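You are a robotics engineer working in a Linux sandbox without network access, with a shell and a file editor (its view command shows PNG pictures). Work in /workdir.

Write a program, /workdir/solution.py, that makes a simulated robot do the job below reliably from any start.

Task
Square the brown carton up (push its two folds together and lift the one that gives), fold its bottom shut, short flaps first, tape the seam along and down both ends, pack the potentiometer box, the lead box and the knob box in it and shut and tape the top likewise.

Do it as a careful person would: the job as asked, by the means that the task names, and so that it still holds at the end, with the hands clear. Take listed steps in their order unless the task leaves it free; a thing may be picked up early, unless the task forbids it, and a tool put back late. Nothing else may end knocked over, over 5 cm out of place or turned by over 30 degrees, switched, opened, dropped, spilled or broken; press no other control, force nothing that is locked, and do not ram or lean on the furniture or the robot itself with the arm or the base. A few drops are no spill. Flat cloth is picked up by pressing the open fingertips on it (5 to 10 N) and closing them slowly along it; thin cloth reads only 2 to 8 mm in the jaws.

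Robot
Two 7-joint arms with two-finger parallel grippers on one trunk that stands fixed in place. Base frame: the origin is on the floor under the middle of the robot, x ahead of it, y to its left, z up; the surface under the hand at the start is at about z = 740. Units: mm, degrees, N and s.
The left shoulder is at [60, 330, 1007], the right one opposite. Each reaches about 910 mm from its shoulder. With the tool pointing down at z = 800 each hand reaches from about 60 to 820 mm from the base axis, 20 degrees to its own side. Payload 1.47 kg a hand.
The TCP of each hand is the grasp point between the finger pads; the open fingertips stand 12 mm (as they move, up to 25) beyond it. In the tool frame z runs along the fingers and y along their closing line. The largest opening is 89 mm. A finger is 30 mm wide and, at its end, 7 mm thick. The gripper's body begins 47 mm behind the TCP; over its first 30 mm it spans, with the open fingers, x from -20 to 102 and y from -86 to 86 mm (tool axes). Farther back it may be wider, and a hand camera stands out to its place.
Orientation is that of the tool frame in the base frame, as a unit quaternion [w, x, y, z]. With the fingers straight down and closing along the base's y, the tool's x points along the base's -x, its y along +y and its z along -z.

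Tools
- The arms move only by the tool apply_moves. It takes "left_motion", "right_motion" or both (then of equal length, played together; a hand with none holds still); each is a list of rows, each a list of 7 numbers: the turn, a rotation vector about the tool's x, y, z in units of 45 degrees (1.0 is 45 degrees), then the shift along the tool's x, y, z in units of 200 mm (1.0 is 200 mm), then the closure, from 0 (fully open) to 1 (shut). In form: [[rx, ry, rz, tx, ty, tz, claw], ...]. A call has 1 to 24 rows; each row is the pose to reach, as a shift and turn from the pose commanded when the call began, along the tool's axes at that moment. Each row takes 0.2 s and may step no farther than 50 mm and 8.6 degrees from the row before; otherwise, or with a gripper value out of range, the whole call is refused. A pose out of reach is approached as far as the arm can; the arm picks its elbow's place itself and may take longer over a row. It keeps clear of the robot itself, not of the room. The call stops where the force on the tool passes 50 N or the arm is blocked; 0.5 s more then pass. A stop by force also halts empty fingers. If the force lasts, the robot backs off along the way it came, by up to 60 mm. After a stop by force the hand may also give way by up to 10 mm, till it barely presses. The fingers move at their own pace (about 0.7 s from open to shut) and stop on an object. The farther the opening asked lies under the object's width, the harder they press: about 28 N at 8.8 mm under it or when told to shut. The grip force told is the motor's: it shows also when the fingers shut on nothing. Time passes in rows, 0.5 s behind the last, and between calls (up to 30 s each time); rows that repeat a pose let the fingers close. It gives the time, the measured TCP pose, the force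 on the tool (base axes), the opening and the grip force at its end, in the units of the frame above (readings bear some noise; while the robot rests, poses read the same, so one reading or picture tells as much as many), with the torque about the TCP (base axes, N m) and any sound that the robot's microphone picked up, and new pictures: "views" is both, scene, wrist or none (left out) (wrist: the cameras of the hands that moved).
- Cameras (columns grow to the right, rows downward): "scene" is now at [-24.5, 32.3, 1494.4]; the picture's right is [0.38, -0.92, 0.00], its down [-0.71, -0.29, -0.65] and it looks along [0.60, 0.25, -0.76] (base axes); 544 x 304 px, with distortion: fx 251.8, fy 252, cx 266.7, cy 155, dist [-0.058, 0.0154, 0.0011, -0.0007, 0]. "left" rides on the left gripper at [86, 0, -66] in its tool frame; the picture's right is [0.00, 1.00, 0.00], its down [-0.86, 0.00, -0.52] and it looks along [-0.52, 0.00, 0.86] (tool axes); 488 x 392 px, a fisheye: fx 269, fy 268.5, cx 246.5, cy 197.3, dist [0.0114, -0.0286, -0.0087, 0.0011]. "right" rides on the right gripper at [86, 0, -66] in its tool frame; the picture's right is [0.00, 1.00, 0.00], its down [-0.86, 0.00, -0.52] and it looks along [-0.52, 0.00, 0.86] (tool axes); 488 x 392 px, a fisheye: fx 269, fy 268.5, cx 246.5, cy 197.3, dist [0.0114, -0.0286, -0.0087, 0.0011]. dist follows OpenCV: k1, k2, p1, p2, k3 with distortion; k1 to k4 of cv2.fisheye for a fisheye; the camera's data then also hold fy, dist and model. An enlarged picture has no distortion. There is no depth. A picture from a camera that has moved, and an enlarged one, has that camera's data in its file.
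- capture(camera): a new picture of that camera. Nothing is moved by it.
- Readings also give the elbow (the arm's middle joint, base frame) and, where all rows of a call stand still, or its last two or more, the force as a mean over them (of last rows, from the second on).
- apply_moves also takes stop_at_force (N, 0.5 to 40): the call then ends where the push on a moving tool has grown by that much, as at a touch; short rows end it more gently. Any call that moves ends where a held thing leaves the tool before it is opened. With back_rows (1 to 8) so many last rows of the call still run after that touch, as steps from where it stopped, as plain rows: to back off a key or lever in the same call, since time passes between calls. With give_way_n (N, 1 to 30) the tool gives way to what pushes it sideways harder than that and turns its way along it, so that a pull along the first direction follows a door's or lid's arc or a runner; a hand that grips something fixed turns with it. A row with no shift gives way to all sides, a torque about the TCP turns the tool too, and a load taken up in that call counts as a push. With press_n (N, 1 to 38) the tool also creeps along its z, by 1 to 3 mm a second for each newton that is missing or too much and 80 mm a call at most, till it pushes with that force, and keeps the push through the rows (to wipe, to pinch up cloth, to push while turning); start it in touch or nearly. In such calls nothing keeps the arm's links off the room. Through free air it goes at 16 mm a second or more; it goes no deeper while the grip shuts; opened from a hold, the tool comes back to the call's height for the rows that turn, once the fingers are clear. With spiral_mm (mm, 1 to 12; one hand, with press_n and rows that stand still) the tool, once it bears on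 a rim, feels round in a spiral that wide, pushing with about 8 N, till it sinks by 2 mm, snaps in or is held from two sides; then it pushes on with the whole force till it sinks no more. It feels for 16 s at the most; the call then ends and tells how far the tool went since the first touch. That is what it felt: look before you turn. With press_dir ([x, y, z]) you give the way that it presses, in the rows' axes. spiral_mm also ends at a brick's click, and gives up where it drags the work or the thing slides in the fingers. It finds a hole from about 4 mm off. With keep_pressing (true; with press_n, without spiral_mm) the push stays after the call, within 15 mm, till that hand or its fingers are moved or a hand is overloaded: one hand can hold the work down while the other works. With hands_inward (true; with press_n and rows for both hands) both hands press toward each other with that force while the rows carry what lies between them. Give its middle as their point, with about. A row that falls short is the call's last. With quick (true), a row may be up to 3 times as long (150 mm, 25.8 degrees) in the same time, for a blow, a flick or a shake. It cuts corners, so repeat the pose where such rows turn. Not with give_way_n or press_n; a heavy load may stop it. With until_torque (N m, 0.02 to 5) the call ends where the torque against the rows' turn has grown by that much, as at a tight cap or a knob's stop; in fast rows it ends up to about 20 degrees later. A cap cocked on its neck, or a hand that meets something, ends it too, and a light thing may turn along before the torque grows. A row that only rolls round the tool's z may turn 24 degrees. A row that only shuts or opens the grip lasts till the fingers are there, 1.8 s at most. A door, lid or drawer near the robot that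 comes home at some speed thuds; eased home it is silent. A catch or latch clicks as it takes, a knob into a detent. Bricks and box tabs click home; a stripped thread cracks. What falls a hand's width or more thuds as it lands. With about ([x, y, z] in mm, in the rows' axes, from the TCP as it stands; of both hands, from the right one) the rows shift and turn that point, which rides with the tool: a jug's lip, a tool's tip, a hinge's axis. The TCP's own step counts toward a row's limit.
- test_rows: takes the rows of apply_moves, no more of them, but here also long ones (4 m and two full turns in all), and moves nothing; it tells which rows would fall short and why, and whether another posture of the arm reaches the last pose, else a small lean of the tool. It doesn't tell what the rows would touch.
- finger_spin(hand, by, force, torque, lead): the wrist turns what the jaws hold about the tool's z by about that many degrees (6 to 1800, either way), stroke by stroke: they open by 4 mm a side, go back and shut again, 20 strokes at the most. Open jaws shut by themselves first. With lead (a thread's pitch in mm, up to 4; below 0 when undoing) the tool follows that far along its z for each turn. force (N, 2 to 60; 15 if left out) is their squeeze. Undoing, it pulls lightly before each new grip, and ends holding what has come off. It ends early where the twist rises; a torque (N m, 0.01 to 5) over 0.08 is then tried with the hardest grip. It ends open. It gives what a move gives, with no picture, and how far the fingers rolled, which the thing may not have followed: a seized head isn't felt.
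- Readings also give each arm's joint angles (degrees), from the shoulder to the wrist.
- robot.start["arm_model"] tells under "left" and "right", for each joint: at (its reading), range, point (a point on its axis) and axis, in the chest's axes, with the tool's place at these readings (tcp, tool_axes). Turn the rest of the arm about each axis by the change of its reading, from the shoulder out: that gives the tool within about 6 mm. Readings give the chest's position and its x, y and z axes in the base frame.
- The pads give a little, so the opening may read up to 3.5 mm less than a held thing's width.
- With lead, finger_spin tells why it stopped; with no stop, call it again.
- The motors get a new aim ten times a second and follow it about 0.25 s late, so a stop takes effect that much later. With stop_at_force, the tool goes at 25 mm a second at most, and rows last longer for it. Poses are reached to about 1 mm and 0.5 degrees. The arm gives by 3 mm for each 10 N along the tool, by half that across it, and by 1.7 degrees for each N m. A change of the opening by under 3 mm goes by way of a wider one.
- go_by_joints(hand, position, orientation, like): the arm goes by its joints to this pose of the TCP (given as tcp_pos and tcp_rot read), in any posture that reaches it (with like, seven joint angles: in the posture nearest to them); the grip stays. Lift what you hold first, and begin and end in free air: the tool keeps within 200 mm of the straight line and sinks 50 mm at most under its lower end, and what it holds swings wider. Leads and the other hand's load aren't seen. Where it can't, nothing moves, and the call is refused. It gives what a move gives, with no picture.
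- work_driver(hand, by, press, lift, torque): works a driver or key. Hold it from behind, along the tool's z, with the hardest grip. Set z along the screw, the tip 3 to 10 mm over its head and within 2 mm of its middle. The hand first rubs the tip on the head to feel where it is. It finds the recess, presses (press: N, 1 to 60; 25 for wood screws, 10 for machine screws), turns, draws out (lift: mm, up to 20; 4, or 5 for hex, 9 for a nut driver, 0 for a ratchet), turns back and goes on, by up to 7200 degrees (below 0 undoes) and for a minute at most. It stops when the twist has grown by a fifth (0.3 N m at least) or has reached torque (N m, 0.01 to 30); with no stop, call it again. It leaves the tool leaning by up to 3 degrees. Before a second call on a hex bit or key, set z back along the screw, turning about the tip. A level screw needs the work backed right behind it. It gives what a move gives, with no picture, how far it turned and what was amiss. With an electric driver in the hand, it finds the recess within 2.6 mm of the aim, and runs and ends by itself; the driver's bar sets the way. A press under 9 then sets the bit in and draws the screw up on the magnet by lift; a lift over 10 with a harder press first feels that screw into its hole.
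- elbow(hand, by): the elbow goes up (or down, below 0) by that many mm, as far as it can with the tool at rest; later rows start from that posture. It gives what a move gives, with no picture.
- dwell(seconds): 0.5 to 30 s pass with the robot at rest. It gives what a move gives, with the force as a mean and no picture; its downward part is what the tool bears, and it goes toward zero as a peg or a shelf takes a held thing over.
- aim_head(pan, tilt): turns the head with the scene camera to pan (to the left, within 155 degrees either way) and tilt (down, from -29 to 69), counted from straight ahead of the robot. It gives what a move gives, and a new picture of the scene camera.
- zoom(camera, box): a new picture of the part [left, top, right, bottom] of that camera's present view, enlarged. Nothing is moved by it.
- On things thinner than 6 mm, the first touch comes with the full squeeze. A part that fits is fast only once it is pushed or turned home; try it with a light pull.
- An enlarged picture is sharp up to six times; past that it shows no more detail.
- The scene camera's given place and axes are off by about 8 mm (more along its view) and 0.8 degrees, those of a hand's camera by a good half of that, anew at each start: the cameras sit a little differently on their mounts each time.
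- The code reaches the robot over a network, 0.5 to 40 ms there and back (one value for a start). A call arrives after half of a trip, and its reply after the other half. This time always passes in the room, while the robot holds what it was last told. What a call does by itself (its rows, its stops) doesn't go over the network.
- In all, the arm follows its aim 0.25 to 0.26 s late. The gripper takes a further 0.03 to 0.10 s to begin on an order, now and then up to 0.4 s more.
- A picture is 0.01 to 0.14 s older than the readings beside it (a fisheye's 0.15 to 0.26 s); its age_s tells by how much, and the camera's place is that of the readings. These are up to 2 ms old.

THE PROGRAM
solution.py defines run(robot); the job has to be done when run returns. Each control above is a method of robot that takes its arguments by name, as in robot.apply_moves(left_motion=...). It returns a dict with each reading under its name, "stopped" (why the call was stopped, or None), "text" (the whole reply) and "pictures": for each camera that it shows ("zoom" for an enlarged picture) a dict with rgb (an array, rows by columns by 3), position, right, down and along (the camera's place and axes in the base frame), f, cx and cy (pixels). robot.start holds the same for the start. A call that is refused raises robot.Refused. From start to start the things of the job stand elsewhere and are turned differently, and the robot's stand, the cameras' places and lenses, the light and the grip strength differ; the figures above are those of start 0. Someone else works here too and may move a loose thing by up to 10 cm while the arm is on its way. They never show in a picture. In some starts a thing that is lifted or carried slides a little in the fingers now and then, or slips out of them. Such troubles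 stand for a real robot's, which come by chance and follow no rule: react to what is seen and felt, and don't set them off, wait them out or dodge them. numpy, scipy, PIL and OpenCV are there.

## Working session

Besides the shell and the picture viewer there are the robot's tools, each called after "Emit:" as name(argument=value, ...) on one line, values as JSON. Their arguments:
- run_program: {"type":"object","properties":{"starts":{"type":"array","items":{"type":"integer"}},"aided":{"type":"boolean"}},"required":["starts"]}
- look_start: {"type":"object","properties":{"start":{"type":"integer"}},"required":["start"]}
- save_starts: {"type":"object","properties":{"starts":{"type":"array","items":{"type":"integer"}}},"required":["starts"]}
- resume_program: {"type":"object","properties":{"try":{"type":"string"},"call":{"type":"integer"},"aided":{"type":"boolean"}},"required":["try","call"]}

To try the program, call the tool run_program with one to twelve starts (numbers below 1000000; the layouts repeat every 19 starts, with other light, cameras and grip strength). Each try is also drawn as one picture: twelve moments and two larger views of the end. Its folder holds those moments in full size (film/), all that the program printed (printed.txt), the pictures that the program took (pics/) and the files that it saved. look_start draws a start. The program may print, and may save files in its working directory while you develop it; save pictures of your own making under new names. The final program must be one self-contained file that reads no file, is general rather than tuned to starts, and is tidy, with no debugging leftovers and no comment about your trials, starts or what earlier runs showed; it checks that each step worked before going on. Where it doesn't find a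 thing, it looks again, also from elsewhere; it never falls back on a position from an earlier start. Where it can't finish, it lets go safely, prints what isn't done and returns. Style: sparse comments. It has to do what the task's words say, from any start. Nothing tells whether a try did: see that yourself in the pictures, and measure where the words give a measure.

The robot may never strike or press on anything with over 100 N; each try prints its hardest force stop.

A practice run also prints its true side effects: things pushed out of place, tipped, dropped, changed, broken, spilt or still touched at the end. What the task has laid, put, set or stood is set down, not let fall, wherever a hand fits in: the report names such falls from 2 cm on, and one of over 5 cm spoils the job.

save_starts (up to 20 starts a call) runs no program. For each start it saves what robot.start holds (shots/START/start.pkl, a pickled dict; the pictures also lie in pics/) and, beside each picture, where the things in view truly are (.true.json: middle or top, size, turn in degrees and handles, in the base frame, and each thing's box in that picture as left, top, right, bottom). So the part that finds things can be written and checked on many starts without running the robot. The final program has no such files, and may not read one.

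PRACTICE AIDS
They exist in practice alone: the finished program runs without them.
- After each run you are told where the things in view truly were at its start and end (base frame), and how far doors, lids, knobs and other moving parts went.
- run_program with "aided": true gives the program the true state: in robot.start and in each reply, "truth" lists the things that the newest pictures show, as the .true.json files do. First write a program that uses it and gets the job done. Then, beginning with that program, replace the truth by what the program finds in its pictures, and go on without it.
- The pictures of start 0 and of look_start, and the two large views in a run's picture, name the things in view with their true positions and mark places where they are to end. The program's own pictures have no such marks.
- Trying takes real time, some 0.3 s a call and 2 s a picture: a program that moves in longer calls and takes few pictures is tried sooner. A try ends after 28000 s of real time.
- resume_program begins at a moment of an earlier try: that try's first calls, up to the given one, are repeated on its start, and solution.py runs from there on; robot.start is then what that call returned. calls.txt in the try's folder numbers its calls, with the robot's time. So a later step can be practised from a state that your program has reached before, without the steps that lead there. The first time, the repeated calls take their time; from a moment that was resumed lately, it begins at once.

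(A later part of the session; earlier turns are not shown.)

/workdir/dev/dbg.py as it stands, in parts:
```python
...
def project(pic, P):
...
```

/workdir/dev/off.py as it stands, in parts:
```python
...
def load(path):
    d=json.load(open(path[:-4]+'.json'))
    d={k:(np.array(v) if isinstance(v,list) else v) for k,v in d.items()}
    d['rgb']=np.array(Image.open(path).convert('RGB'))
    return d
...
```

Emit:
run_program(starts=[0,1,2,3,4,5,6,7,8,9], aided=true)

```text
start 0: the program crashed; ended at 8 s after 3 calls; force stops 0; side effects: none; picture: runs/039_start0/film.png
truly, at the start (base frame, mm): brown carton middle [515.0, 99.0, 742.0], turned -76.0 degrees; potentiometer box middle [518.0, 340.0, 760.0], turned -14.0 degrees; brown carton inside top [472.0, 89.0, 818.0], turned -76.0 degrees; lead box middle [495.0, 498.0, 760.0], turned 79.0 degrees; knob box middle [719.0, 398.0, 760.0], turned -140.0 degrees; brown carton back bottom flap middle [464.0, -67.0, 751.0], turned to 0.0 degrees (shut 90.0, open 0.0); brown carton back wall middle [551.0, -47.0, 751.0], turned to 178.0 degrees (shut 90.0, open 0.0); brown carton front bottom flap middle [429.0, 78.0, 742.0], turned to 0.0 degrees (shut 90.0, open 0.0); brown carton left bottom flap middle [425.0, 113.0, 748.0], turned to 0.0 degrees (shut 90.0, open 0.0); brown carton left wall middle [507.0, 133.0, 748.0], turned to 2.0 degrees (shut 90.0, open 0.0); brown carton back top flap middle [637.0, -26.0, 751.0], turned to 0.0 degrees (shut 90.0, open 0.0); brown carton front top flap middle [602.0, 120.0, 742.0], turned to 0.0 degrees (shut 90.0, open 0.0); red tape gun middle [521.0, -255.0, 769.0], turned 25.0 degrees; brown carton left top flap middle [590.0, 153.0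, 748.0], turned to 0.0 degrees (shut 90.0, open 0.0); carton leaflet middle [835.0, -7.0, 873.0], turned -97.0 degrees
truly, at the end (base frame, mm): brown carton middle [515.0, 99.0, 742.0], turned -76.0 degrees; potentiometer box middle [518.0, 340.0, 760.0], turned -14.0 degrees; brown carton inside top [472.0, 89.0, 818.0], turned -76.0 degrees; lead box middle [495.0, 498.0, 760.0], turned 79.0 degrees; knob box middle [719.0, 398.0, 760.0], turned -140.0 degrees; red tape gun middle [521.0, -255.0, 769.0], turned 25.0 degrees; red test lead middle [421.0, -615.0, 743.0]; red plug middle [553.0, -583.0, 746.0], turned -90.0 degrees
truly, parts that move: brown carton back bottom flap turns from 90 (shut) to 0 (open) degrees: 0 at the start, 0 to 0 on the way, 0 at the end; brown carton back wall turns from 90 (shut) to 0 (open) degrees: 178 at the start, 178 to 178 on the way, 178 at the end; brown carton front bottom flap turns from 90 (shut) to 0 (open) degrees: 0 at the start, 0 to 0 on the way, 0 at the end; brown carton left bottom flap turns from 90 (shut) to 0 (open) degrees: 0 at the start, 0 to 0 on the way, 0 at the end; brown carton left wall turns from 90 (shut) to 0 (open) degrees: 2 at the start, 2 to 2 on the way, 2 at the end; brown carton back top flap turns from 90 (shut) to 0 (open) degrees: 0 at the start, 0 to 0 on the way, 0 at the end; brown carton front top flap turns from 90 (shut) to 0 (open) degrees: 0 at the start, 0 to 0 on the way, 0 at the end; brown carton left top flap turns from 90 (shut) to 0 (open) degrees: 0 at the start, 0 to 0 on the way, 0 at the end
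Traceback (most recent call last):
  File "solution.py", line 307, in run
    keep("carton", zoom("scene", full, (np.array(T["brown carton"]["centre"]) + T["brown carton back wall"]["centre"]) / 2, 240))
                                                                                ~^^^^^^^^^^^^^^^^^^^^^^^^^^
KeyError: 'brown carton back wall'

start 1: the program crashed; ended at 9 s after 3 calls; force stops 0; side effects: none; picture: runs/039_start1/film.png
truly, at the start (base frame, mm): potentiometer box middle [474.0, 269.0, 760.0], turned -62.0 degrees; brown carton inside top [489.0, 66.0, 818.0], turned -101.0 degrees; lead box middle [701.0, 204.0, 760.0], turned -17.0 degrees; knob box middle [679.0, 357.0, 760.0], turned -95.0 degrees; brown carton back bottom flap middle [418.0, -73.0, 751.0], turned to 0.0 degrees (shut 90.0, open 0.0); brown carton back wall middle [505.0, -90.0, 751.0], turned to 178.0 degrees (shut 90.0, open 0.0); brown carton front bottom flap middle [446.0, 74.0, 742.0], turned to 0.0 degrees (shut 90.0, open 0.0); brown carton left bottom flap middle [456.0, 108.0, 748.0], turned to 0.0 degrees (shut 90.0, open 0.0); brown carton left wall middle [539.0, 92.0, 748.0], turned to 2.0 degrees (shut 90.0, open 0.0); brown carton back top flap middle [593.0, -106.0, 751.0], turned to 0.0 degrees (shut 90.0, open 0.0); brown carton front top flap middle [620.0, 41.0, 742.0], turned to 0.0 degrees (shut 90.0, open 0.0); brown carton left top flap middle [623.0, 76.0, 748.0], turned to 0.0 degrees (shut 90.0, open 0.0); red tape gun middle [547.0, -374.0, 769.0], turned 10.0 degrees
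truly, at the end (base frame, mm): potentiometer box middle [474.0, 269.0, 760.0], turned -62.0 degrees; brown carton inside top [489.0, 66.0, 818.0], turned -101.0 degrees; lead box middle [701.0, 204.0, 760.0], turned -17.0 degrees; knob box middle [679.0, 357.0, 760.0], turned -95.0 degrees; red tape gun middle [547.0, -374.0, 769.0], turned 10.0 degrees
truly, parts that move: brown carton back bottom flap turns from 90 (shut) to 0 (open) degrees: 0 at the start, 0 to 0 on the way, 0 at the end; brown carton back wall turns from 90 (shut) to 0 (open) degrees: 178 at the start, 178 to 178 on the way, 178 at the end; brown carton front bottom flap turns from 90 (shut) to 0 (open) degrees: 0 at the start, 0 to 0 on the way, 0 at the end; brown carton left bottom flap turns from 90 (shut) to 0 (open) degrees: 0 at the start, 0 to 0 on the way, 0 at the end; brown carton left wall turns from 90 (shut) to 0 (open) degrees: 2 at the start, 2 to 2 on the way, 2 at the end; brown carton back top flap turns from 90 (shut) to 0 (open) degrees: 0 at the start, 0 to 0 on the way, 0 at the end; brown carton front top flap turns from 90 (shut) to 0 (open) degrees: 0 at the start, 0 to 0 on the way, 0 at the end; brown carton left top flap turns from 90 (shut) to 0 (open) degrees: 0 at the start, 0 to 0 on the way, 0 at the end
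Traceback (most recent call last):
  File "solution.py", line 307, in run
    keep("carton", zoom("scene", full, (np.array(T["brown carton"]["centre"]) + T["brown carton back wall"]["centre"]) / 2, 240))
                                                 ~^^^^^^^^^^^^^^^^
KeyError: 'brown carton'

start 2: the program crashed; ended at 8 s after 3 calls; force stops 0; side effects: none; picture: runs/039_start2/film.png
truly, at the start (base frame, mm): brown carton middle [488.0, 153.0, 742.0], turned -86.0 degrees; potentiometer box middle [382.0, 337.0, 760.0], turned 104.0 degrees; brown carton inside top [444.0, 150.0, 818.0], turned -86.0 degrees; lead box middle [595.0, 304.0, 760.0], turned -1.0 degrees; knob box middle [603.0, 405.0, 760.0], turned 16.0 degrees; brown carton back bottom flap middle [409.0, -2.0, 751.0], turned to 0.0 degrees (shut 90.0, open 0.0); brown carton back wall middle [498.0, 4.0, 751.0], turned to 178.0 degrees (shut 90.0, open 0.0); brown carton front bottom flap middle [400.0, 147.0, 742.0], turned to 0.0 degrees (shut 90.0, open 0.0); brown carton left bottom flap middle [401.0, 183.0, 748.0], turned to 0.0 degrees (shut 90.0, open 0.0); brown carton left wall middle [486.0, 188.0, 748.0], turned to 2.0 degrees (shut 90.0, open 0.0); brown carton back top flap middle [587.0, 10.0, 751.0], turned to 0.0 degrees (shut 90.0, open 0.0); brown carton front top flap middle [577.0, 159.0, 742.0], turned to 0.0 degrees (shut 90.0, open 0.0); brown carton left top flap middle [571.0, 194.0, 748.0], turned to 0.0 degrees (shut 90.0, open 0.0)
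truly, at the end (base frame, mm): brown carton middle [488.0, 153.0, 742.0], turned -86.0 degrees; potentiometer box middle [382.0, 337.0, 760.0], turned 104.0 degrees; brown carton inside top [444.0, 150.0, 818.0], turned -86.0 degrees; lead box middle [595.0, 304.0, 760.0], turned -1.0 degrees; knob box middle [603.0, 405.0, 760.0], turned 16.0 degrees; red tape gun middle [497.0, -274.0, 769.0], turned 10.0 degrees; brown carton left bottom flap middle [401.0, 183.0, 748.0], turned to 0.0 degrees (shut 90.0, open 0.0); red test lead middle [421.0, -615.0, 743.0]; brown carton left wall middle [486.0, 188.0, 748.0], turned to 2.0 degrees (shut 90.0, open 0.0); brown carton front bottom flap middle [400.0, 147.0, 742.0], turned to 0.0 degrees (shut 90.0, open 0.0); red plug middle [553.0, -583.0, 746.0], turned -90.0 degrees
truly, parts that move: brown carton back bottom flap turns from 90 (shut) to 0 (open) degrees: 0 at the start, 0 to 0 on the way, 0 at the end; brown carton back wall turns from 90 (shut) to 0 (open) degrees: 178 at the start, 178 to 178 on the way, 178 at the end; brown carton front bottom flap turns from 90 (shut) to 0 (open) degrees: 0 at the start, 0 to 0 on the way, 0 at the end; brown carton left bottom flap turns from 90 (shut) to 0 (open) degrees: 0 at the start, 0 to 0 on the way, 0 at the end; brown carton left wall turns from 90 (shut) to 0 (open) degrees: 2 at the start, 2 to 2 on the way, 2 at the end; brown carton back top flap turns from 90 (shut) to 0 (open) degrees: 0 at the start, 0 to 0 on the way, 0 at the end; brown carton front top flap turns from 90 (shut) to 0 (open) degrees: 0 at the start, 0 to 0 on the way, 0 at the end; brown carton left top flap turns from 90 (shut) to 0 (open) degrees: 0 at the start, 0 to 0 on the way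, 0 at the end
Traceback (most recent call last):
  File "solution.py", line 307, in run
    keep("carton", zoom("scene", full, (np.array(T["brown carton"]["centre"]) + T["brown carton back wall"]["centre"]) / 2, 240))
                                                                                ~^^^^^^^^^^^^^^^^^^^^^^^^^^
KeyError: 'brown carton back wall'

start 3: the program crashed; ended at 9 s after 3 calls; force stops 0; side effects: none; picture: runs/039_start3/film.png
truly, at the start (base frame, mm): brown carton middle [418.0, 37.0, 742.0], turned -90.0 degrees; potentiometer box middle [280.0, 212.0, 760.0], turned 80.0 degrees; brown carton inside top [373.0, 37.0, 818.0], turned -90.0 degrees; lead box middle [473.0, 255.0, 760.0], turned 47.0 degrees; knob box middle [639.0, 287.0, 760.0], turned -114.0 degrees; brown carton left top flap middle [503.0, 73.0, 748.0], turned to 0.0 degrees (shut 90.0, open 0.0); brown carton front top flap middle [507.0, 37.0, 742.0], turned to 0.0 degrees (shut 90.0, open 0.0); brown carton left wall middle [418.0, 73.0, 748.0], turned to 2.0 degrees (shut 90.0, open 0.0); brown carton back top flap middle [507.0, -113.0, 751.0], turned to 0.0 degrees (shut 90.0, open 0.0); brown carton back wall middle [418.0, -112.0, 751.0], turned to 178.0 degrees (shut 90.0, open 0.0); brown carton left bottom flap middle [333.0, 73.0, 748.0], turned to 0.0 degrees (shut 90.0, open 0.0); brown carton front bottom flap middle [329.0, 37.0, 742.0], turned to 0.0 degrees (shut 90.0, open 0.0); brown carton back bottom flap middle [329.0, -112.0, 751.0], turned to 0.0 degrees (shut 90.0, open 0.0); carton leaflet middle [797.0, -38.0, 873.0], turned -90.0 degrees; red tape gun middle [447.0, -374.0, 769.0], turned 10.0 degrees
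truly, at the end (base frame, mm): brown carton middle [418.0, 37.0, 742.0], turned -90.0 degrees; potentiometer box middle [280.0, 212.0, 760.0], turned 80.0 degrees; brown carton inside top [373.0, 37.0, 818.0], turned -90.0 degrees; lead box middle [473.0, 255.0, 760.0], turned 47.0 degrees; knob box middle [639.0, 287.0, 760.0], turned -114.0 degrees; red tape gun middle [447.0, -374.0, 769.0], turned 10.0 degrees; brown carton right wall middle [418.0, -148.0, 744.0], turned to 2.0 degrees (shut 90.0, open 0.0)
truly, parts that move: brown carton left top flap turns from 90 (shut) to 0 (open) degrees: 0 at the start, 0 to 0 on the way, 0 at the end; brown carton front top flap turns from 90 (shut) to 0 (open) degrees: 0 at the start, 0 to 0 on the way, 0 at the end; brown carton left wall turns from 90 (shut) to 0 (open) degrees: 2 at the start, 2 to 2 on the way, 2 at the end; brown carton back top flap turns from 90 (shut) to 0 (open) degrees: 0 at the start, 0 to 0 on the way, 0 at the end; brown carton back wall turns from 90 (shut) to 0 (open) degrees: 178 at the start, 178 to 178 on the way, 178 at the end; brown carton left bottom flap turns from 90 (shut) to 0 (open) degrees: 0 at the start, 0 to 0 on the way, 0 at the end; brown carton front bottom flap turns from 90 (shut) to 0 (open) degrees: 0 at the start, 0 to 0 on the way, 0 at the end; brown carton back bottom flap turns from 90 (shut) to 0 (open) degrees: 0 at the start, 0 to 0 on the way, 0 at the end
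Traceback (most recent call last):
  File "solution.py", line 307, in run
    keep("carton", zoom("scene", full, (np.array(T["brown carton"]["centre"]) + T["brown carton back wall"]["centre"]) / 2, 240))
                                                                                ~^^^^^^^^^^^^^^^^^^^^^^^^^^
KeyError: 'brown carton back wall'

start 4: the program crashed; ended at 8 s after 3 calls; force stops 0; side effects: none; picture: runs/039_start4/film.png
truly, at the start (base frame, mm): brown carton middle [427.0, 153.0, 742.0], turned -94.0 degrees; potentiometer box middle [356.0, 445.0, 760.0], turned -150.0 degrees; brown carton inside top [382.0, 156.0, 818.0], turned -94.0 degrees; lead box middle [499.0, 401.0, 760.0], turned 47.0 degrees; knob box middle [619.0, 473.0, 760.0], turned -107.0 degrees; brown carton back wall middle [415.0, 4.0, 751.0], turned to 178.0 degrees (shut 90.0, open 0.0); brown carton back top flap middle [504.0, -3.0, 751.0], turned to 0.0 degrees (shut 90.0, open 0.0); brown carton left wall middle [430.0, 188.0, 748.0], turned to 2.0 degrees (shut 90.0, open 0.0); brown carton front top flap middle [515.0, 146.0, 742.0], turned to 0.0 degrees (shut 90.0, open 0.0); brown carton left top flap middle [514.0, 182.0, 748.0], turned to 0.0 degrees (shut 90.0, open 0.0); brown carton back bottom flap middle [327.0, 10.0, 751.0], turned to 0.0 degrees (shut 90.0, open 0.0); brown carton front bottom flap middle [338.0, 160.0, 742.0], turned to 0.0 degrees (shut 90.0, open 0.0); brown carton left bottom flap middle [345.0, 195.0, 748.0], turned to 0.0 degrees (shut 90.0, open 0.0); red tape gun middle [509.0, -178.0, 769.0], turned -2.0 degrees; carton leaflet middle [817.0, -50.0, 873.0], turned -98.0 degrees
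truly, at the end (base frame, mm): brown carton middle [427.0, 153.0, 742.0], turned -94.0 degrees; potentiometer box middle [356.0, 445.0, 760.0], turned -150.0 degrees; brown carton inside top [382.0, 156.0, 818.0], turned -94.0 degrees; lead box middle [499.0, 401.0, 760.0], turned 47.0 degrees; knob box middle [619.0, 473.0, 760.0], turned -107.0 degrees; brown carton left bottom flap middle [345.0, 195.0, 748.0], turned to 0.0 degrees (shut 90.0, open 0.0); brown carton left wall middle [430.0, 188.0, 748.0], turned to 2.0 degrees (shut 90.0, open 0.0); red test lead middle [421.0, -615.0, 743.0]; brown carton front bottom flap middle [338.0, 160.0, 742.0], turned to 0.0 degrees (shut 90.0, open 0.0); red tape gun middle [509.0, -178.0, 769.0], turned -2.0 degrees; brown carton left top flap middle [514.0, 182.0, 748.0], turned to 0.0 degrees (shut 90.0, open 0.0); red plug middle [553.0, -583.0, 746.0], turned -90.0 degrees
truly, parts that move: brown carton back wall turns from 90 (shut) to 0 (open) degrees: 178 at the start, 178 to 178 on the way, 178 at the end; brown carton back top flap turns from 90 (shut) to 0 (open) degrees: 0 at the start, 0 to 0 on the way, 0 at the end; brown carton left wall turns from 90 (shut) to 0 (open) degrees: 2 at the start, 2 to 2 on the way, 2 at the end; brown carton front top flap turns from 90 (shut) to 0 (open) degrees: 0 at the start, 0 to 0 on the way, 0 at the end; brown carton left top flap turns from 90 (shut) to 0 (open) degrees: 0 at the start, 0 to 0 on the way, 0 at the end; brown carton back bottom flap turns from 90 (shut) to 0 (open) degrees: 0 at the start, 0 to 0 on the way, 0 at the end; brown carton front bottom flap turns from 90 (shut) to 0 (open) degrees: 0 at the start, 0 to 0 on the way, 0 at the end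; brown carton left bottom flap turns from 90 (shut) to 0 (open) degrees: 0 at the start, 0 to 0 on the way, 0 at the end
Traceback (most recent call last):
  File "solution.py", line 307, in run
    keep("carton", zoom("scene", full, (np.array(T["brown carton"]["centre"]) + T["brown carton back wall"]["centre"]) / 2, 240))
                                                                                ~^^^^^^^^^^^^^^^^^^^^^^^^^^
KeyError: 'brown carton back wall'

start 5: the program crashed; ended at 8 s after 3 calls; force stops 0; side effects: none; picture: runs/039_start5/film.png
truly, at the start (base frame, mm): potentiometer box middle [399.0, 385.0, 760.0], turned -99.0 degrees; brown carton inside top [513.0, 53.0, 818.0], turned -108.0 degrees; lead box middle [393.0, 209.0, 760.0], turned 16.0 degrees; knob box middle [561.0, 241.0, 760.0], turned -44.0 degrees; brown carton back bottom flap middle [424.0, -75.0, 751.0], turned to 0.0 degrees (shut 90.0, open 0.0); brown carton back wall middle [508.0, -103.0, 751.0], turned to 178.0 degrees (shut 90.0, open 0.0); brown carton back top flap middle [593.0, -131.0, 751.0], turned to 0.0 degrees (shut 90.0, open 0.0); brown carton front bottom flap middle [471.0, 67.0, 742.0], turned to 0.0 degrees (shut 90.0, open 0.0); brown carton left bottom flap middle [486.0, 99.0, 748.0], turned to 0.0 degrees (shut 90.0, open 0.0); brown carton left wall middle [567.0, 72.0, 748.0], turned to 2.0 degrees (shut 90.0, open 0.0); brown carton front top flap middle [640.0, 11.0, 742.0], turned to 0.0 degrees (shut 90.0, open 0.0); brown carton left top flap middle [647.0, 45.0, 748.0], turned to 0.0 degrees (shut 90.0, open 0.0); red tape gun middle [487.0, -413.0, 769.0], turned 10.0 degrees; carton leaflet middle [841.0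, -24.0, 873.0], turned -85.0 degrees
truly, at the end (base frame, mm): potentiometer box middle [399.0, 385.0, 760.0], turned -99.0 degrees; brown carton inside top [513.0, 53.0, 818.0], turned -108.0 degrees; lead box middle [393.0, 209.0, 760.0], turned 16.0 degrees; knob box middle [561.0, 241.0, 760.0], turned -44.0 degrees; red tape gun middle [487.0, -413.0, 769.0], turned 10.0 degrees
truly, parts that move: brown carton back bottom flap turns from 90 (shut) to 0 (open) degrees: 0 at the start, 0 to 0 on the way, 0 at the end; brown carton back wall turns from 90 (shut) to 0 (open) degrees: 178 at the start, 178 to 178 on the way, 178 at the end; brown carton back top flap turns from 90 (shut) to 0 (open) degrees: 0 at the start, 0 to 0 on the way, 0 at the end; brown carton front bottom flap turns from 90 (shut) to 0 (open) degrees: 0 at the start, 0 to 0 on the way, 0 at the end; brown carton left bottom flap turns from 90 (shut) to 0 (open) degrees: 0 at the start, 0 to 0 on the way, 0 at the end; brown carton left wall turns from 90 (shut) to 0 (open) degrees: 2 at the start, 2 to 2 on the way, 2 at the end; brown carton front top flap turns from 90 (shut) to 0 (open) degrees: 0 at the start, 0 to 0 on the way, 0 at the end; brown carton left top flap turns from 90 (shut) to 0 (open) degrees: 0 at the start, 0 to 0 on the way, 0 at the end
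Traceback (most recent call last):
  File "solution.py", line 307, in run
    keep("carton", zoom("scene", full, (np.array(T["brown carton"]["centre"]) + T["brown carton back wall"]["centre"]) / 2, 240))
                                                 ~^^^^^^^^^^^^^^^^
KeyError: 'brown carton'

start 6: the program crashed; ended at 8 s after 3 calls; force stops 0; side effects: none; picture: runs/039_start6/film.png
truly, at the start (base frame, mm): brown carton middle [475.0, 9.0, 742.0], turned -77.0 degrees; potentiometer box middle [450.0, 393.0, 760.0], turned 82.0 degrees; brown carton inside top [432.0, -1.0, 818.0], turned -77.0 degrees; lead box middle [447.0, 210.0, 760.0], turned 81.0 degrees; knob box middle [641.0, 286.0, 760.0], turned 20.0 degrees; brown carton left bottom flap middle [384.0, 24.0, 748.0], turned to 0.0 degrees (shut 90.0, open 0.0); brown carton front bottom flap middle [389.0, -11.0, 742.0], turned to 0.0 degrees (shut 90.0, open 0.0); brown carton left wall middle [467.0, 43.0, 748.0], turned to 2.0 degrees (shut 90.0, open 0.0); brown carton back bottom flap middle [424.0, -157.0, 751.0], turned to 0.0 degrees (shut 90.0, open 0.0); brown carton back wall middle [510.0, -136.0, 751.0], turned to 178.0 degrees (shut 90.0, open 0.0); brown carton left top flap middle [550.0, 63.0, 748.0], turned to 0.0 degrees (shut 90.0, open 0.0); brown carton front top flap middle [562.0, 30.0, 742.0], turned to 0.0 degrees (shut 90.0, open 0.0); brown carton back top flap middle [596.0, -116.0, 751.0], turned to 0.0 degrees (shut 90.0, open 0.0)
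truly, at the end (base frame, mm): brown carton middle [475.0, 9.0, 742.0], turned -77.0 degrees; potentiometer box middle [450.0, 393.0, 760.0], turned 82.0 degrees; brown carton inside top [432.0, -1.0, 818.0], turned -77.0 degrees; lead box middle [447.0, 210.0, 760.0], turned 81.0 degrees; knob box middle [641.0, 286.0, 760.0], turned 20.0 degrees; red tape gun middle [465.0, -403.0, 769.0], turned 16.0 degrees; brown carton back bottom flap middle [424.0, -157.0, 751.0], turned to 0.0 degrees (shut 90.0, open 0.0)
truly, parts that move: brown carton left bottom flap turns from 90 (shut) to 0 (open) degrees: 0 at the start, 0 to 0 on the way, 0 at the end; brown carton front bottom flap turns from 90 (shut) to 0 (open) degrees: 0 at the start, 0 to 0 on the way, 0 at the end; brown carton left wall turns from 90 (shut) to 0 (open) degrees: 2 at the start, 2 to 2 on the way, 2 at the end; brown carton back bottom flap turns from 90 (shut) to 0 (open) degrees: 0 at the start, 0 to 0 on the way, 0 at the end; brown carton back wall turns from 90 (shut) to 0 (open) degrees: 178 at the start, 178 to 178 on the way, 178 at the end; brown carton left top flap turns from 90 (shut) to 0 (open) degrees: 0 at the start, 0 to 0 on the way, 0 at the end; brown carton front top flap turns from 90 (shut) to 0 (open) degrees: 0 at the start, 0 to 0 on the way, 0 at the end; brown carton back top flap turns from 90 (shut) to 0 (open) degrees: 0 at the start, 0 to 0 on the way, 0 at the end
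Traceback (most recent call last):
  File "solution.py", line 307, in run
    keep("carton", zoom("scene", full, (np.array(T["brown carton"]["centre"]) + T["brown carton back wall"]["centre"]) / 2, 240))
                                                                                ~^^^^^^^^^^^^^^^^^^^^^^^^^^
KeyError: 'brown carton back wall'

start 7: the program crashed; ended at 8 s after 3 calls; force stops 0; side effects: none; picture: runs/039_start7/film.png
truly, at the start (base frame, mm): brown carton middle [387.0, 84.0, 742.0], turned -53.0 degrees; potentiometer box middle [322.0, 373.0, 760.0], turned 36.0 degrees; brown carton inside top [352.0, 57.0, 818.0], turned -53.0 degrees; lead box middle [499.0, 290.0, 760.0], turned 115.0 degrees; knob box middle [621.0, 297.0, 760.0], turned -51.0 degrees; brown carton back top flap middle [549.0, 19.0, 751.0], turned to 0.0 degrees (shut 90.0, open 0.0); brown carton back wall middle [478.0, -35.0, 751.0], turned to 178.0 degrees (shut 90.0, open 0.0); carton leaflet middle [762.0, -34.0, 873.0], turned -106.0 degrees; brown carton back bottom flap middle [408.0, -89.0, 751.0], turned to 0.0 degrees (shut 90.0, open 0.0); brown carton front top flap middle [458.0, 138.0, 742.0], turned to 0.0 degrees (shut 90.0, open 0.0); brown carton left top flap middle [434.0, 164.0, 748.0], turned to 0.0 degrees (shut 90.0, open 0.0); brown carton left wall middle [366.0, 112.0, 748.0], turned to 2.0 degrees (shut 90.0, open 0.0); brown carton front bottom flap middle [317.0, 30.0, 742.0], turned to 0.0 degrees (shut 90.0, open 0.0); brown carton left bottom flap middle [299.0, 61.0, 748.0], turned to 0.0 degrees (shut 90.0, open 0.0)
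truly, at the end (base frame, mm): brown carton middle [387.0, 84.0, 742.0], turned -53.0 degrees; potentiometer box middle [322.0, 373.0, 760.0], turned 36.0 degrees; brown carton inside top [352.0, 57.0, 818.0], turned -53.0 degrees; lead box middle [499.0, 290.0, 760.0], turned 115.0 degrees; knob box middle [621.0, 297.0, 760.0], turned -51.0 degrees; red tape gun middle [567.0, -405.0, 769.0], turned 1.0 degrees; brown carton left top flap middle [434.0, 164.0, 748.0], turned to 0.0 degrees (shut 90.0, open 0.0)
truly, parts that move: brown carton back top flap turns from 90 (shut) to 0 (open) degrees: 0 at the start, 0 to 0 on the way, 0 at the end; brown carton back wall turns from 90 (shut) to 0 (open) degrees: 178 at the start, 178 to 178 on the way, 178 at the end; brown carton back bottom flap turns from 90 (shut) to 0 (open) degrees: 0 at the start, 0 to 0 on the way, 0 at the end; brown carton front top flap turns from 90 (shut) to 0 (open) degrees: 0 at the start, 0 to 0 on the way, 0 at the end; brown carton left top flap turns from 90 (shut) to 0 (open) degrees: 0 at the start, 0 to 0 on the way, 0 at the end; brown carton left wall turns from 90 (shut) to 0 (open) degrees: 2 at the start, 2 to 2 on the way, 2 at the end; brown carton front bottom flap turns from 90 (shut) to 0 (open) degrees: 0 at the start, 0 to 0 on the way, 0 at the end; brown carton left bottom flap turns from 90 (shut) to 0 (open) degrees: 0 at the start, 0 to 0 on the way, 0 at the end
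Traceback (most recent call last):
  File "solution.py", line 307, in run
    keep("carton", zoom("scene", full, (np.array(T["brown carton"]["centre"]) + T["brown carton back wall"]["centre"]) / 2, 240))
                                                                                ~^^^^^^^^^^^^^^^^^^^^^^^^^^
KeyError: 'brown carton back wall'

start 8: the program crashed; ended at 8 s after 3 calls; force stops 0; side effects: none; picture: runs/039_start8/film.png
truly, at the start (base frame, mm): brown carton middle [392.0, 52.0, 742.0], turned -72.0 degrees; potentiometer box middle [388.0, 383.0, 760.0], turned 42.0 degrees; brown carton inside top [349.0, 38.0, 818.0], turned -72.0 degrees; lead box middle [534.0, 306.0, 760.0], turned -93.0 degrees; knob box middle [662.0, 289.0, 760.0], turned -143.0 degrees; brown carton front top flap middle [476.0, 79.0, 742.0], turned to 0.0 degrees (shut 90.0, open 0.0); brown carton left top flap middle [462.0, 111.0, 748.0], turned to 0.0 degrees (shut 90.0, open 0.0); brown carton left wall middle [381.0, 85.0, 748.0], turned to 2.0 degrees (shut 90.0, open 0.0); brown carton back top flap middle [522.0, -63.0, 751.0], turned to 0.0 degrees (shut 90.0, open 0.0); brown carton back wall middle [437.0, -91.0, 751.0], turned to 178.0 degrees (shut 90.0, open 0.0); brown carton left bottom flap middle [300.0, 59.0, 748.0], turned to 0.0 degrees (shut 90.0, open 0.0); brown carton front bottom flap middle [307.0, 25.0, 742.0], turned to 0.0 degrees (shut 90.0, open 0.0); brown carton back bottom flap middle [353.0, -118.0, 751.0], turned to 0.0 degrees (shut 90.0, open 0.0); carton leaflet middle [816.0, -5.0, 873.0], turned -81.0 degrees; red tape gun middle [505.0, -340.0, 769.0], turned -9.0 degrees
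truly, at the end (base frame, mm): brown carton middle [392.0, 52.0, 742.0], turned -72.0 degrees; potentiometer box middle [388.0, 383.0, 760.0], turned 42.0 degrees; brown carton inside top [349.0, 38.0, 818.0], turned -72.0 degrees; lead box middle [534.0, 306.0, 760.0], turned -93.0 degrees; knob box middle [662.0, 289.0, 760.0], turned -143.0 degrees; red tape gun middle [505.0, -340.0, 769.0], turned -9.0 degrees; brown carton back bottom flap middle [353.0, -118.0, 751.0], turned to 0.0 degrees (shut 90.0, open 0.0)
truly, parts that move: brown carton front top flap turns from 90 (shut) to 0 (open) degrees: 0 at the start, 0 to 0 on the way, 0 at the end; brown carton left top flap turns from 90 (shut) to 0 (open) degrees: 0 at the start, 0 to 0 on the way, 0 at the end; brown carton left wall turns from 90 (shut) to 0 (open) degrees: 2 at the start, 2 to 2 on the way, 2 at the end; brown carton back top flap turns from 90 (shut) to 0 (open) degrees: 0 at the start, 0 to 0 on the way, 0 at the end; brown carton back wall turns from 90 (shut) to 0 (open) degrees: 178 at the start, 178 to 178 on the way, 178 at the end; brown carton left bottom flap turns from 90 (shut) to 0 (open) degrees: 0 at the start, 0 to 0 on the way, 0 at the end; brown carton front bottom flap turns from 90 (shut) to 0 (open) degrees: 0 at the start, 0 to 0 on the way, 0 at the end; brown carton back bottom flap turns from 90 (shut) to 0 (open) degrees: 0 at the start, 0 to 0 on the way, 0 at the end
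Traceback (most recent call last):
  File "solution.py", line 307, in run
    keep("carton", zoom("scene", full, (np.array(T["brown carton"]["centre"]) + T["brown carton back wall"]["centre"]) / 2, 240))
                                                                                ~^^^^^^^^^^^^^^^^^^^^^^^^^^
KeyError: 'brown carton back wall'

start 9: the program crashed; ended at 9 s after 3 calls; force stops 0; side effects: none; picture: runs/039_start9/film.png
truly, at the start (base frame, mm): brown carton middle [593.0, 0.0, 742.0], turned -87.0 degrees; potentiometer box middle [491.0, 197.0, 760.0], turned -95.0 degrees; brown carton inside top [548.0, -2.0, 818.0], turned -87.0 degrees; lead box middle [598.0, 328.0, 760.0], turned -76.0 degrees; knob box middle [718.0, 244.0, 760.0], turned -130.0 degrees; brown carton back bottom flap middle [511.0, -154.0, 751.0], turned to 0.0 degrees (shut 90.0, open 0.0); brown carton front bottom flap middle [504.0, -4.0, 742.0], turned to 0.0 degrees (shut 90.0, open 0.0); brown carton left bottom flap middle [506.0, 31.0, 748.0], turned to 0.0 degrees (shut 90.0, open 0.0); brown carton back wall middle [600.0, -150.0, 751.0], turned to 178.0 degrees (shut 90.0, open 0.0); brown carton left wall middle [591.0, 35.0, 748.0], turned to 2.0 degrees (shut 90.0, open 0.0); brown carton back top flap middle [688.0, -146.0, 751.0], turned to 0.0 degrees (shut 90.0, open 0.0); brown carton front top flap middle [682.0, 4.0, 742.0], turned to 0.0 degrees (shut 90.0, open 0.0); brown carton left top flap middle [676.0, 39.0, 748.0], turned to 0.0 degrees (shut 90.0, open 0.0); red tape gun middle [591.0, -337.0, 769.0], turned 24.0 degrees
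truly, at the end (base frame, mm): brown carton middle [593.0, 0.0, 742.0], turned -87.0 degrees; potentiometer box middle [491.0, 197.0, 760.0], turned -95.0 degrees; brown carton inside top [548.0, -2.0, 818.0], turned -87.0 degrees; lead box middle [598.0, 328.0, 760.0], turned -76.0 degrees; knob box middle [718.0, 244.0, 760.0], turned -130.0 degrees; red tape gun middle [591.0, -337.0, 769.0], turned 24.0 degrees
truly, parts that move: brown carton back bottom flap turns from 90 (shut) to 0 (open) degrees: 0 at the start, 0 to 0 on the way, 0 at the end; brown carton front bottom flap turns from 90 (shut) to 0 (open) degrees: 0 at the start, 0 to 0 on the way, 0 at the end; brown carton left bottom flap turns from 90 (shut) to 0 (open) degrees: 0 at the start, 0 to 0 on the way, 0 at the end; brown carton back wall turns from 90 (shut) to 0 (open) degrees: 178 at the start, 178 to 178 on the way, 178 at the end; brown carton left wall turns from 90 (shut) to 0 (open) degrees: 2 at the start, 2 to 2 on the way, 2 at the end; brown carton back top flap turns from 90 (shut) to 0 (open) degrees: 0 at the start, 0 to 0 on the way, 0 at the end; brown carton front top flap turns from 90 (shut) to 0 (open) degrees: 0 at the start, 0 to 0 on the way, 0 at the end; brown carton left top flap turns from 90 (shut) to 0 (open) degrees: 0 at the start, 0 to 0 on the way, 0 at the end
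Traceback (most recent call last):
  File "solution.py", line 307, in run
    keep("carton", zoom("scene", full, (np.array(T["brown carton"]["centre"]) + T["brown carton back wall"]["centre"]) / 2, 240))
                                                                                ~^^^^^^^^^^^^^^^^^^^^^^^^^^
KeyError: 'brown carton back wall'
```

```bash
cd /workdir
cat > /tmp/a.py <<'E'
exec(open('/workdir/dev/off.py').read())
def ch(c): 
    c=np.asarray(c,float)+4; return np.round([np.log(c[0]/c[1]),np.log(c[1]/c[2]),np.log(c[1])],2)
def at(p,P):
    uv=project(p,P).round().astype(int); return np.median(p['rgb'][uv[:,1],uv[:,0]],0)
g=np.array([[a,b,0] for a in(-1,0,1) for b in (-1,0,1)],float)
for i in range(10):
    p=load(glob.glob(f'runs/039_start{i}/pics/004_scene.png')[0])
    T={}
    for f in glob.glob(f'shots/{i}/pics/*.true.json'):
        for t in json.load(open(f))['things']: T[t['name']]=t
    c=np.array(T['brown carton inside']['top']);c[2]=750
    tb=ch(at(p,np.array([[x,y,740] for x in range(420,700,20) for y in range(-500,450,20)])))
    s='%d table %s carton %s'%(i,tb,ch(at(p,c+[45,-70,0]+g*25))-tb)
    print(s)
for i in (0,7):
    D=pickle.load(open(f'runs/038_start{i}/data.pkl','rb'))
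    for k in ('scene','carton','boxes','gun','left','right'):
        im=D[k]['pic']['rgb'].astype(np.float32)+4
        f=np.stack([np.log(im[...,0]/im[...,1]),np.log(im[...,1]/im[...,2]),0.15*np.log(im[...,1])],-1).reshape(-1,3)
        _,lab,cen=cv2.kmeans(f,10,None,(3,30,1e-3),2,cv2.KMEANS_PP_CENTERS)
        n=np.bincount(lab.ravel());o=np.argsort(-n)
        if k in('boxes','gun','left','carton'): print(i,k,' '.join('(%.2f %.2f %.1f)%d'%(*cen[j]*[1,1,1/.15],n[j]*100/n.sum()) for j in o))
print({k:v for k,v in D['gun']['pic'].items() if k!='rgb'},D['gun']['pic']['rgb'].shape)
E
python3 /tmp/a.py
```

```text
0 table [0.17 0.24 4.85] carton [ 0.02  0.09 -0.04]
1 table [0.18 0.25 4.92] carton [ 0.04  0.05 -0.05]
2 table [0.14 0.31 4.89] carton [ 0.09  0.09 -0.14]
3 table [0.13 0.31 5.  ] carton [ 0.11  0.08 -0.16]
4 table [0.07 0.21 5.06] carton [ 0.13  0.1  -0.22]
5 table [0.19 0.29 4.84] carton [ 0.04  0.07 -0.07]
6 table [0.13 0.27 4.85] carton [ 0.03  0.04 -0.04]
7 table [0.09 0.2  4.88] carton [ 0.1   0.08 -0.12]
8 table [0.11 0.27 5.01] carton [ 0.07  0.11 -0.14]
9 table [0.16 0.25 4.78] carton [ 0.05  0.13 -0.07]
0 carton (0.07 0.22 5.0)61 (0.20 0.32 4.8)28 (0.38 0.71 4.4)2 (0.00 0.02 4.9)2 (0.94 0.13 3.9)1 (-0.50 -0.45 4.2)1 (0.18 1.11 4.8)0 (0.53 1.38 3.3)0 (2.53 0.11 1.5)0 (1.38 1.49 3.0)0
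0 boxes (0.08 0.23 4.9)54 (0.01 0.05 5.0)25 (0.19 0.32 4.8)11 (-0.01 0.03 3.5)1 (0.98 0.15 3.7)1 (-0.49 -0.44 4.2)1 (0.17 1.05 4.8)1 (0.00 0.07 2.6)0 (0.49 0.17 4.3)0 (0.44 1.48 3.4)0
0 gun (0.07 0.21 5.0)54 (-0.22 -0.12 5.0)18 (0.20 0.32 4.8)17 (0.39 0.71 4.4)3 (0.98 0.10 4.1)3 (0.02 0.04 4.6)1 (0.79 0.20 3.8)1 (0.64 1.44 3.4)0 (2.48 0.06 1.5)0 (1.57 1.17 2.7)0
0 left (0.09 0.24 5.1)38 (-0.04 -0.01 4.3)21 (-0.00 0.05 5.1)20 (-0.00 0.06 3.6)11 (-0.20 -0.09 5.0)2 (-0.00 0.02 1.6)1 (0.82 0.16 4.2)1 (0.34 0.64 4.5)0 (-0.40 -0.39 4.5)0 (0.18 1.11 4.8)0
7 carton (0.05 0.18 5.0)50 (0.17 0.29 4.8)24 (-0.05 0.04 3.5)9 (-0.06 -0.02 4.0)7 (0.00 0.10 4.0)3 (0.91 0.11 3.9)1 (-0.02 -0.01 5.3)1 (-0.50 -0.47 4.3)1 (0.32 0.70 4.3)0 (0.18 1.18 4.7)0
7 boxes (-0.02 0.02 5.0)42 (0.05 0.20 4.9)37 (0.17 0.28 4.8)12 (-0.04 0.00 3.3)3 (0.92 0.11 3.9)1 (-0.53 -0.50 4.4)1 (0.17 1.19 4.8)1 (0.13 0.78 4.9)0 (-0.22 -0.28 4.4)0 (0.28 2.29 4.0)0
7 gun (0.05 0.17 5.0)61 (-0.26 -0.15 4.9)22 (0.18 0.29 4.6)4 (0.39 0.73 4.4)3 (0.98 0.09 4.1)3 (0.35 0.53 4.3)1 (0.75 0.19 3.8)1 (-0.08 -0.04 3.3)1 (1.11 1.44 3.3)0 (2.07 0.35 2.3)0
7 left (-0.02 0.03 5.0)30 (0.05 0.19 4.9)29 (-0.06 -0.05 4.0)15 (-0.02 0.03 3.4)11 (0.17 0.29 4.7)7 (-0.32 -0.24 4.7)1 (-0.01 0.00 1.6)1 (0.81 0.12 4.0)0 (0.29 0.62 4.5)0 (0.16 1.06 4.8)0
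{'position': array([-2.0900e+01, -7.0000e-01,  1.4912e+03]), 'right': array([ 1.4e-03, -1.0e+00, -5.0e-04]), 'down': array([-7.883e-01, -7.000e-04, -6.152e-01]), 'along': array([ 0.6152,  0.0013, -0.7883]), 'f': 926.2, 'cx': -159.8, 'cy': 156.3, 'age_s': 0.055} (307, 544, 3)
```

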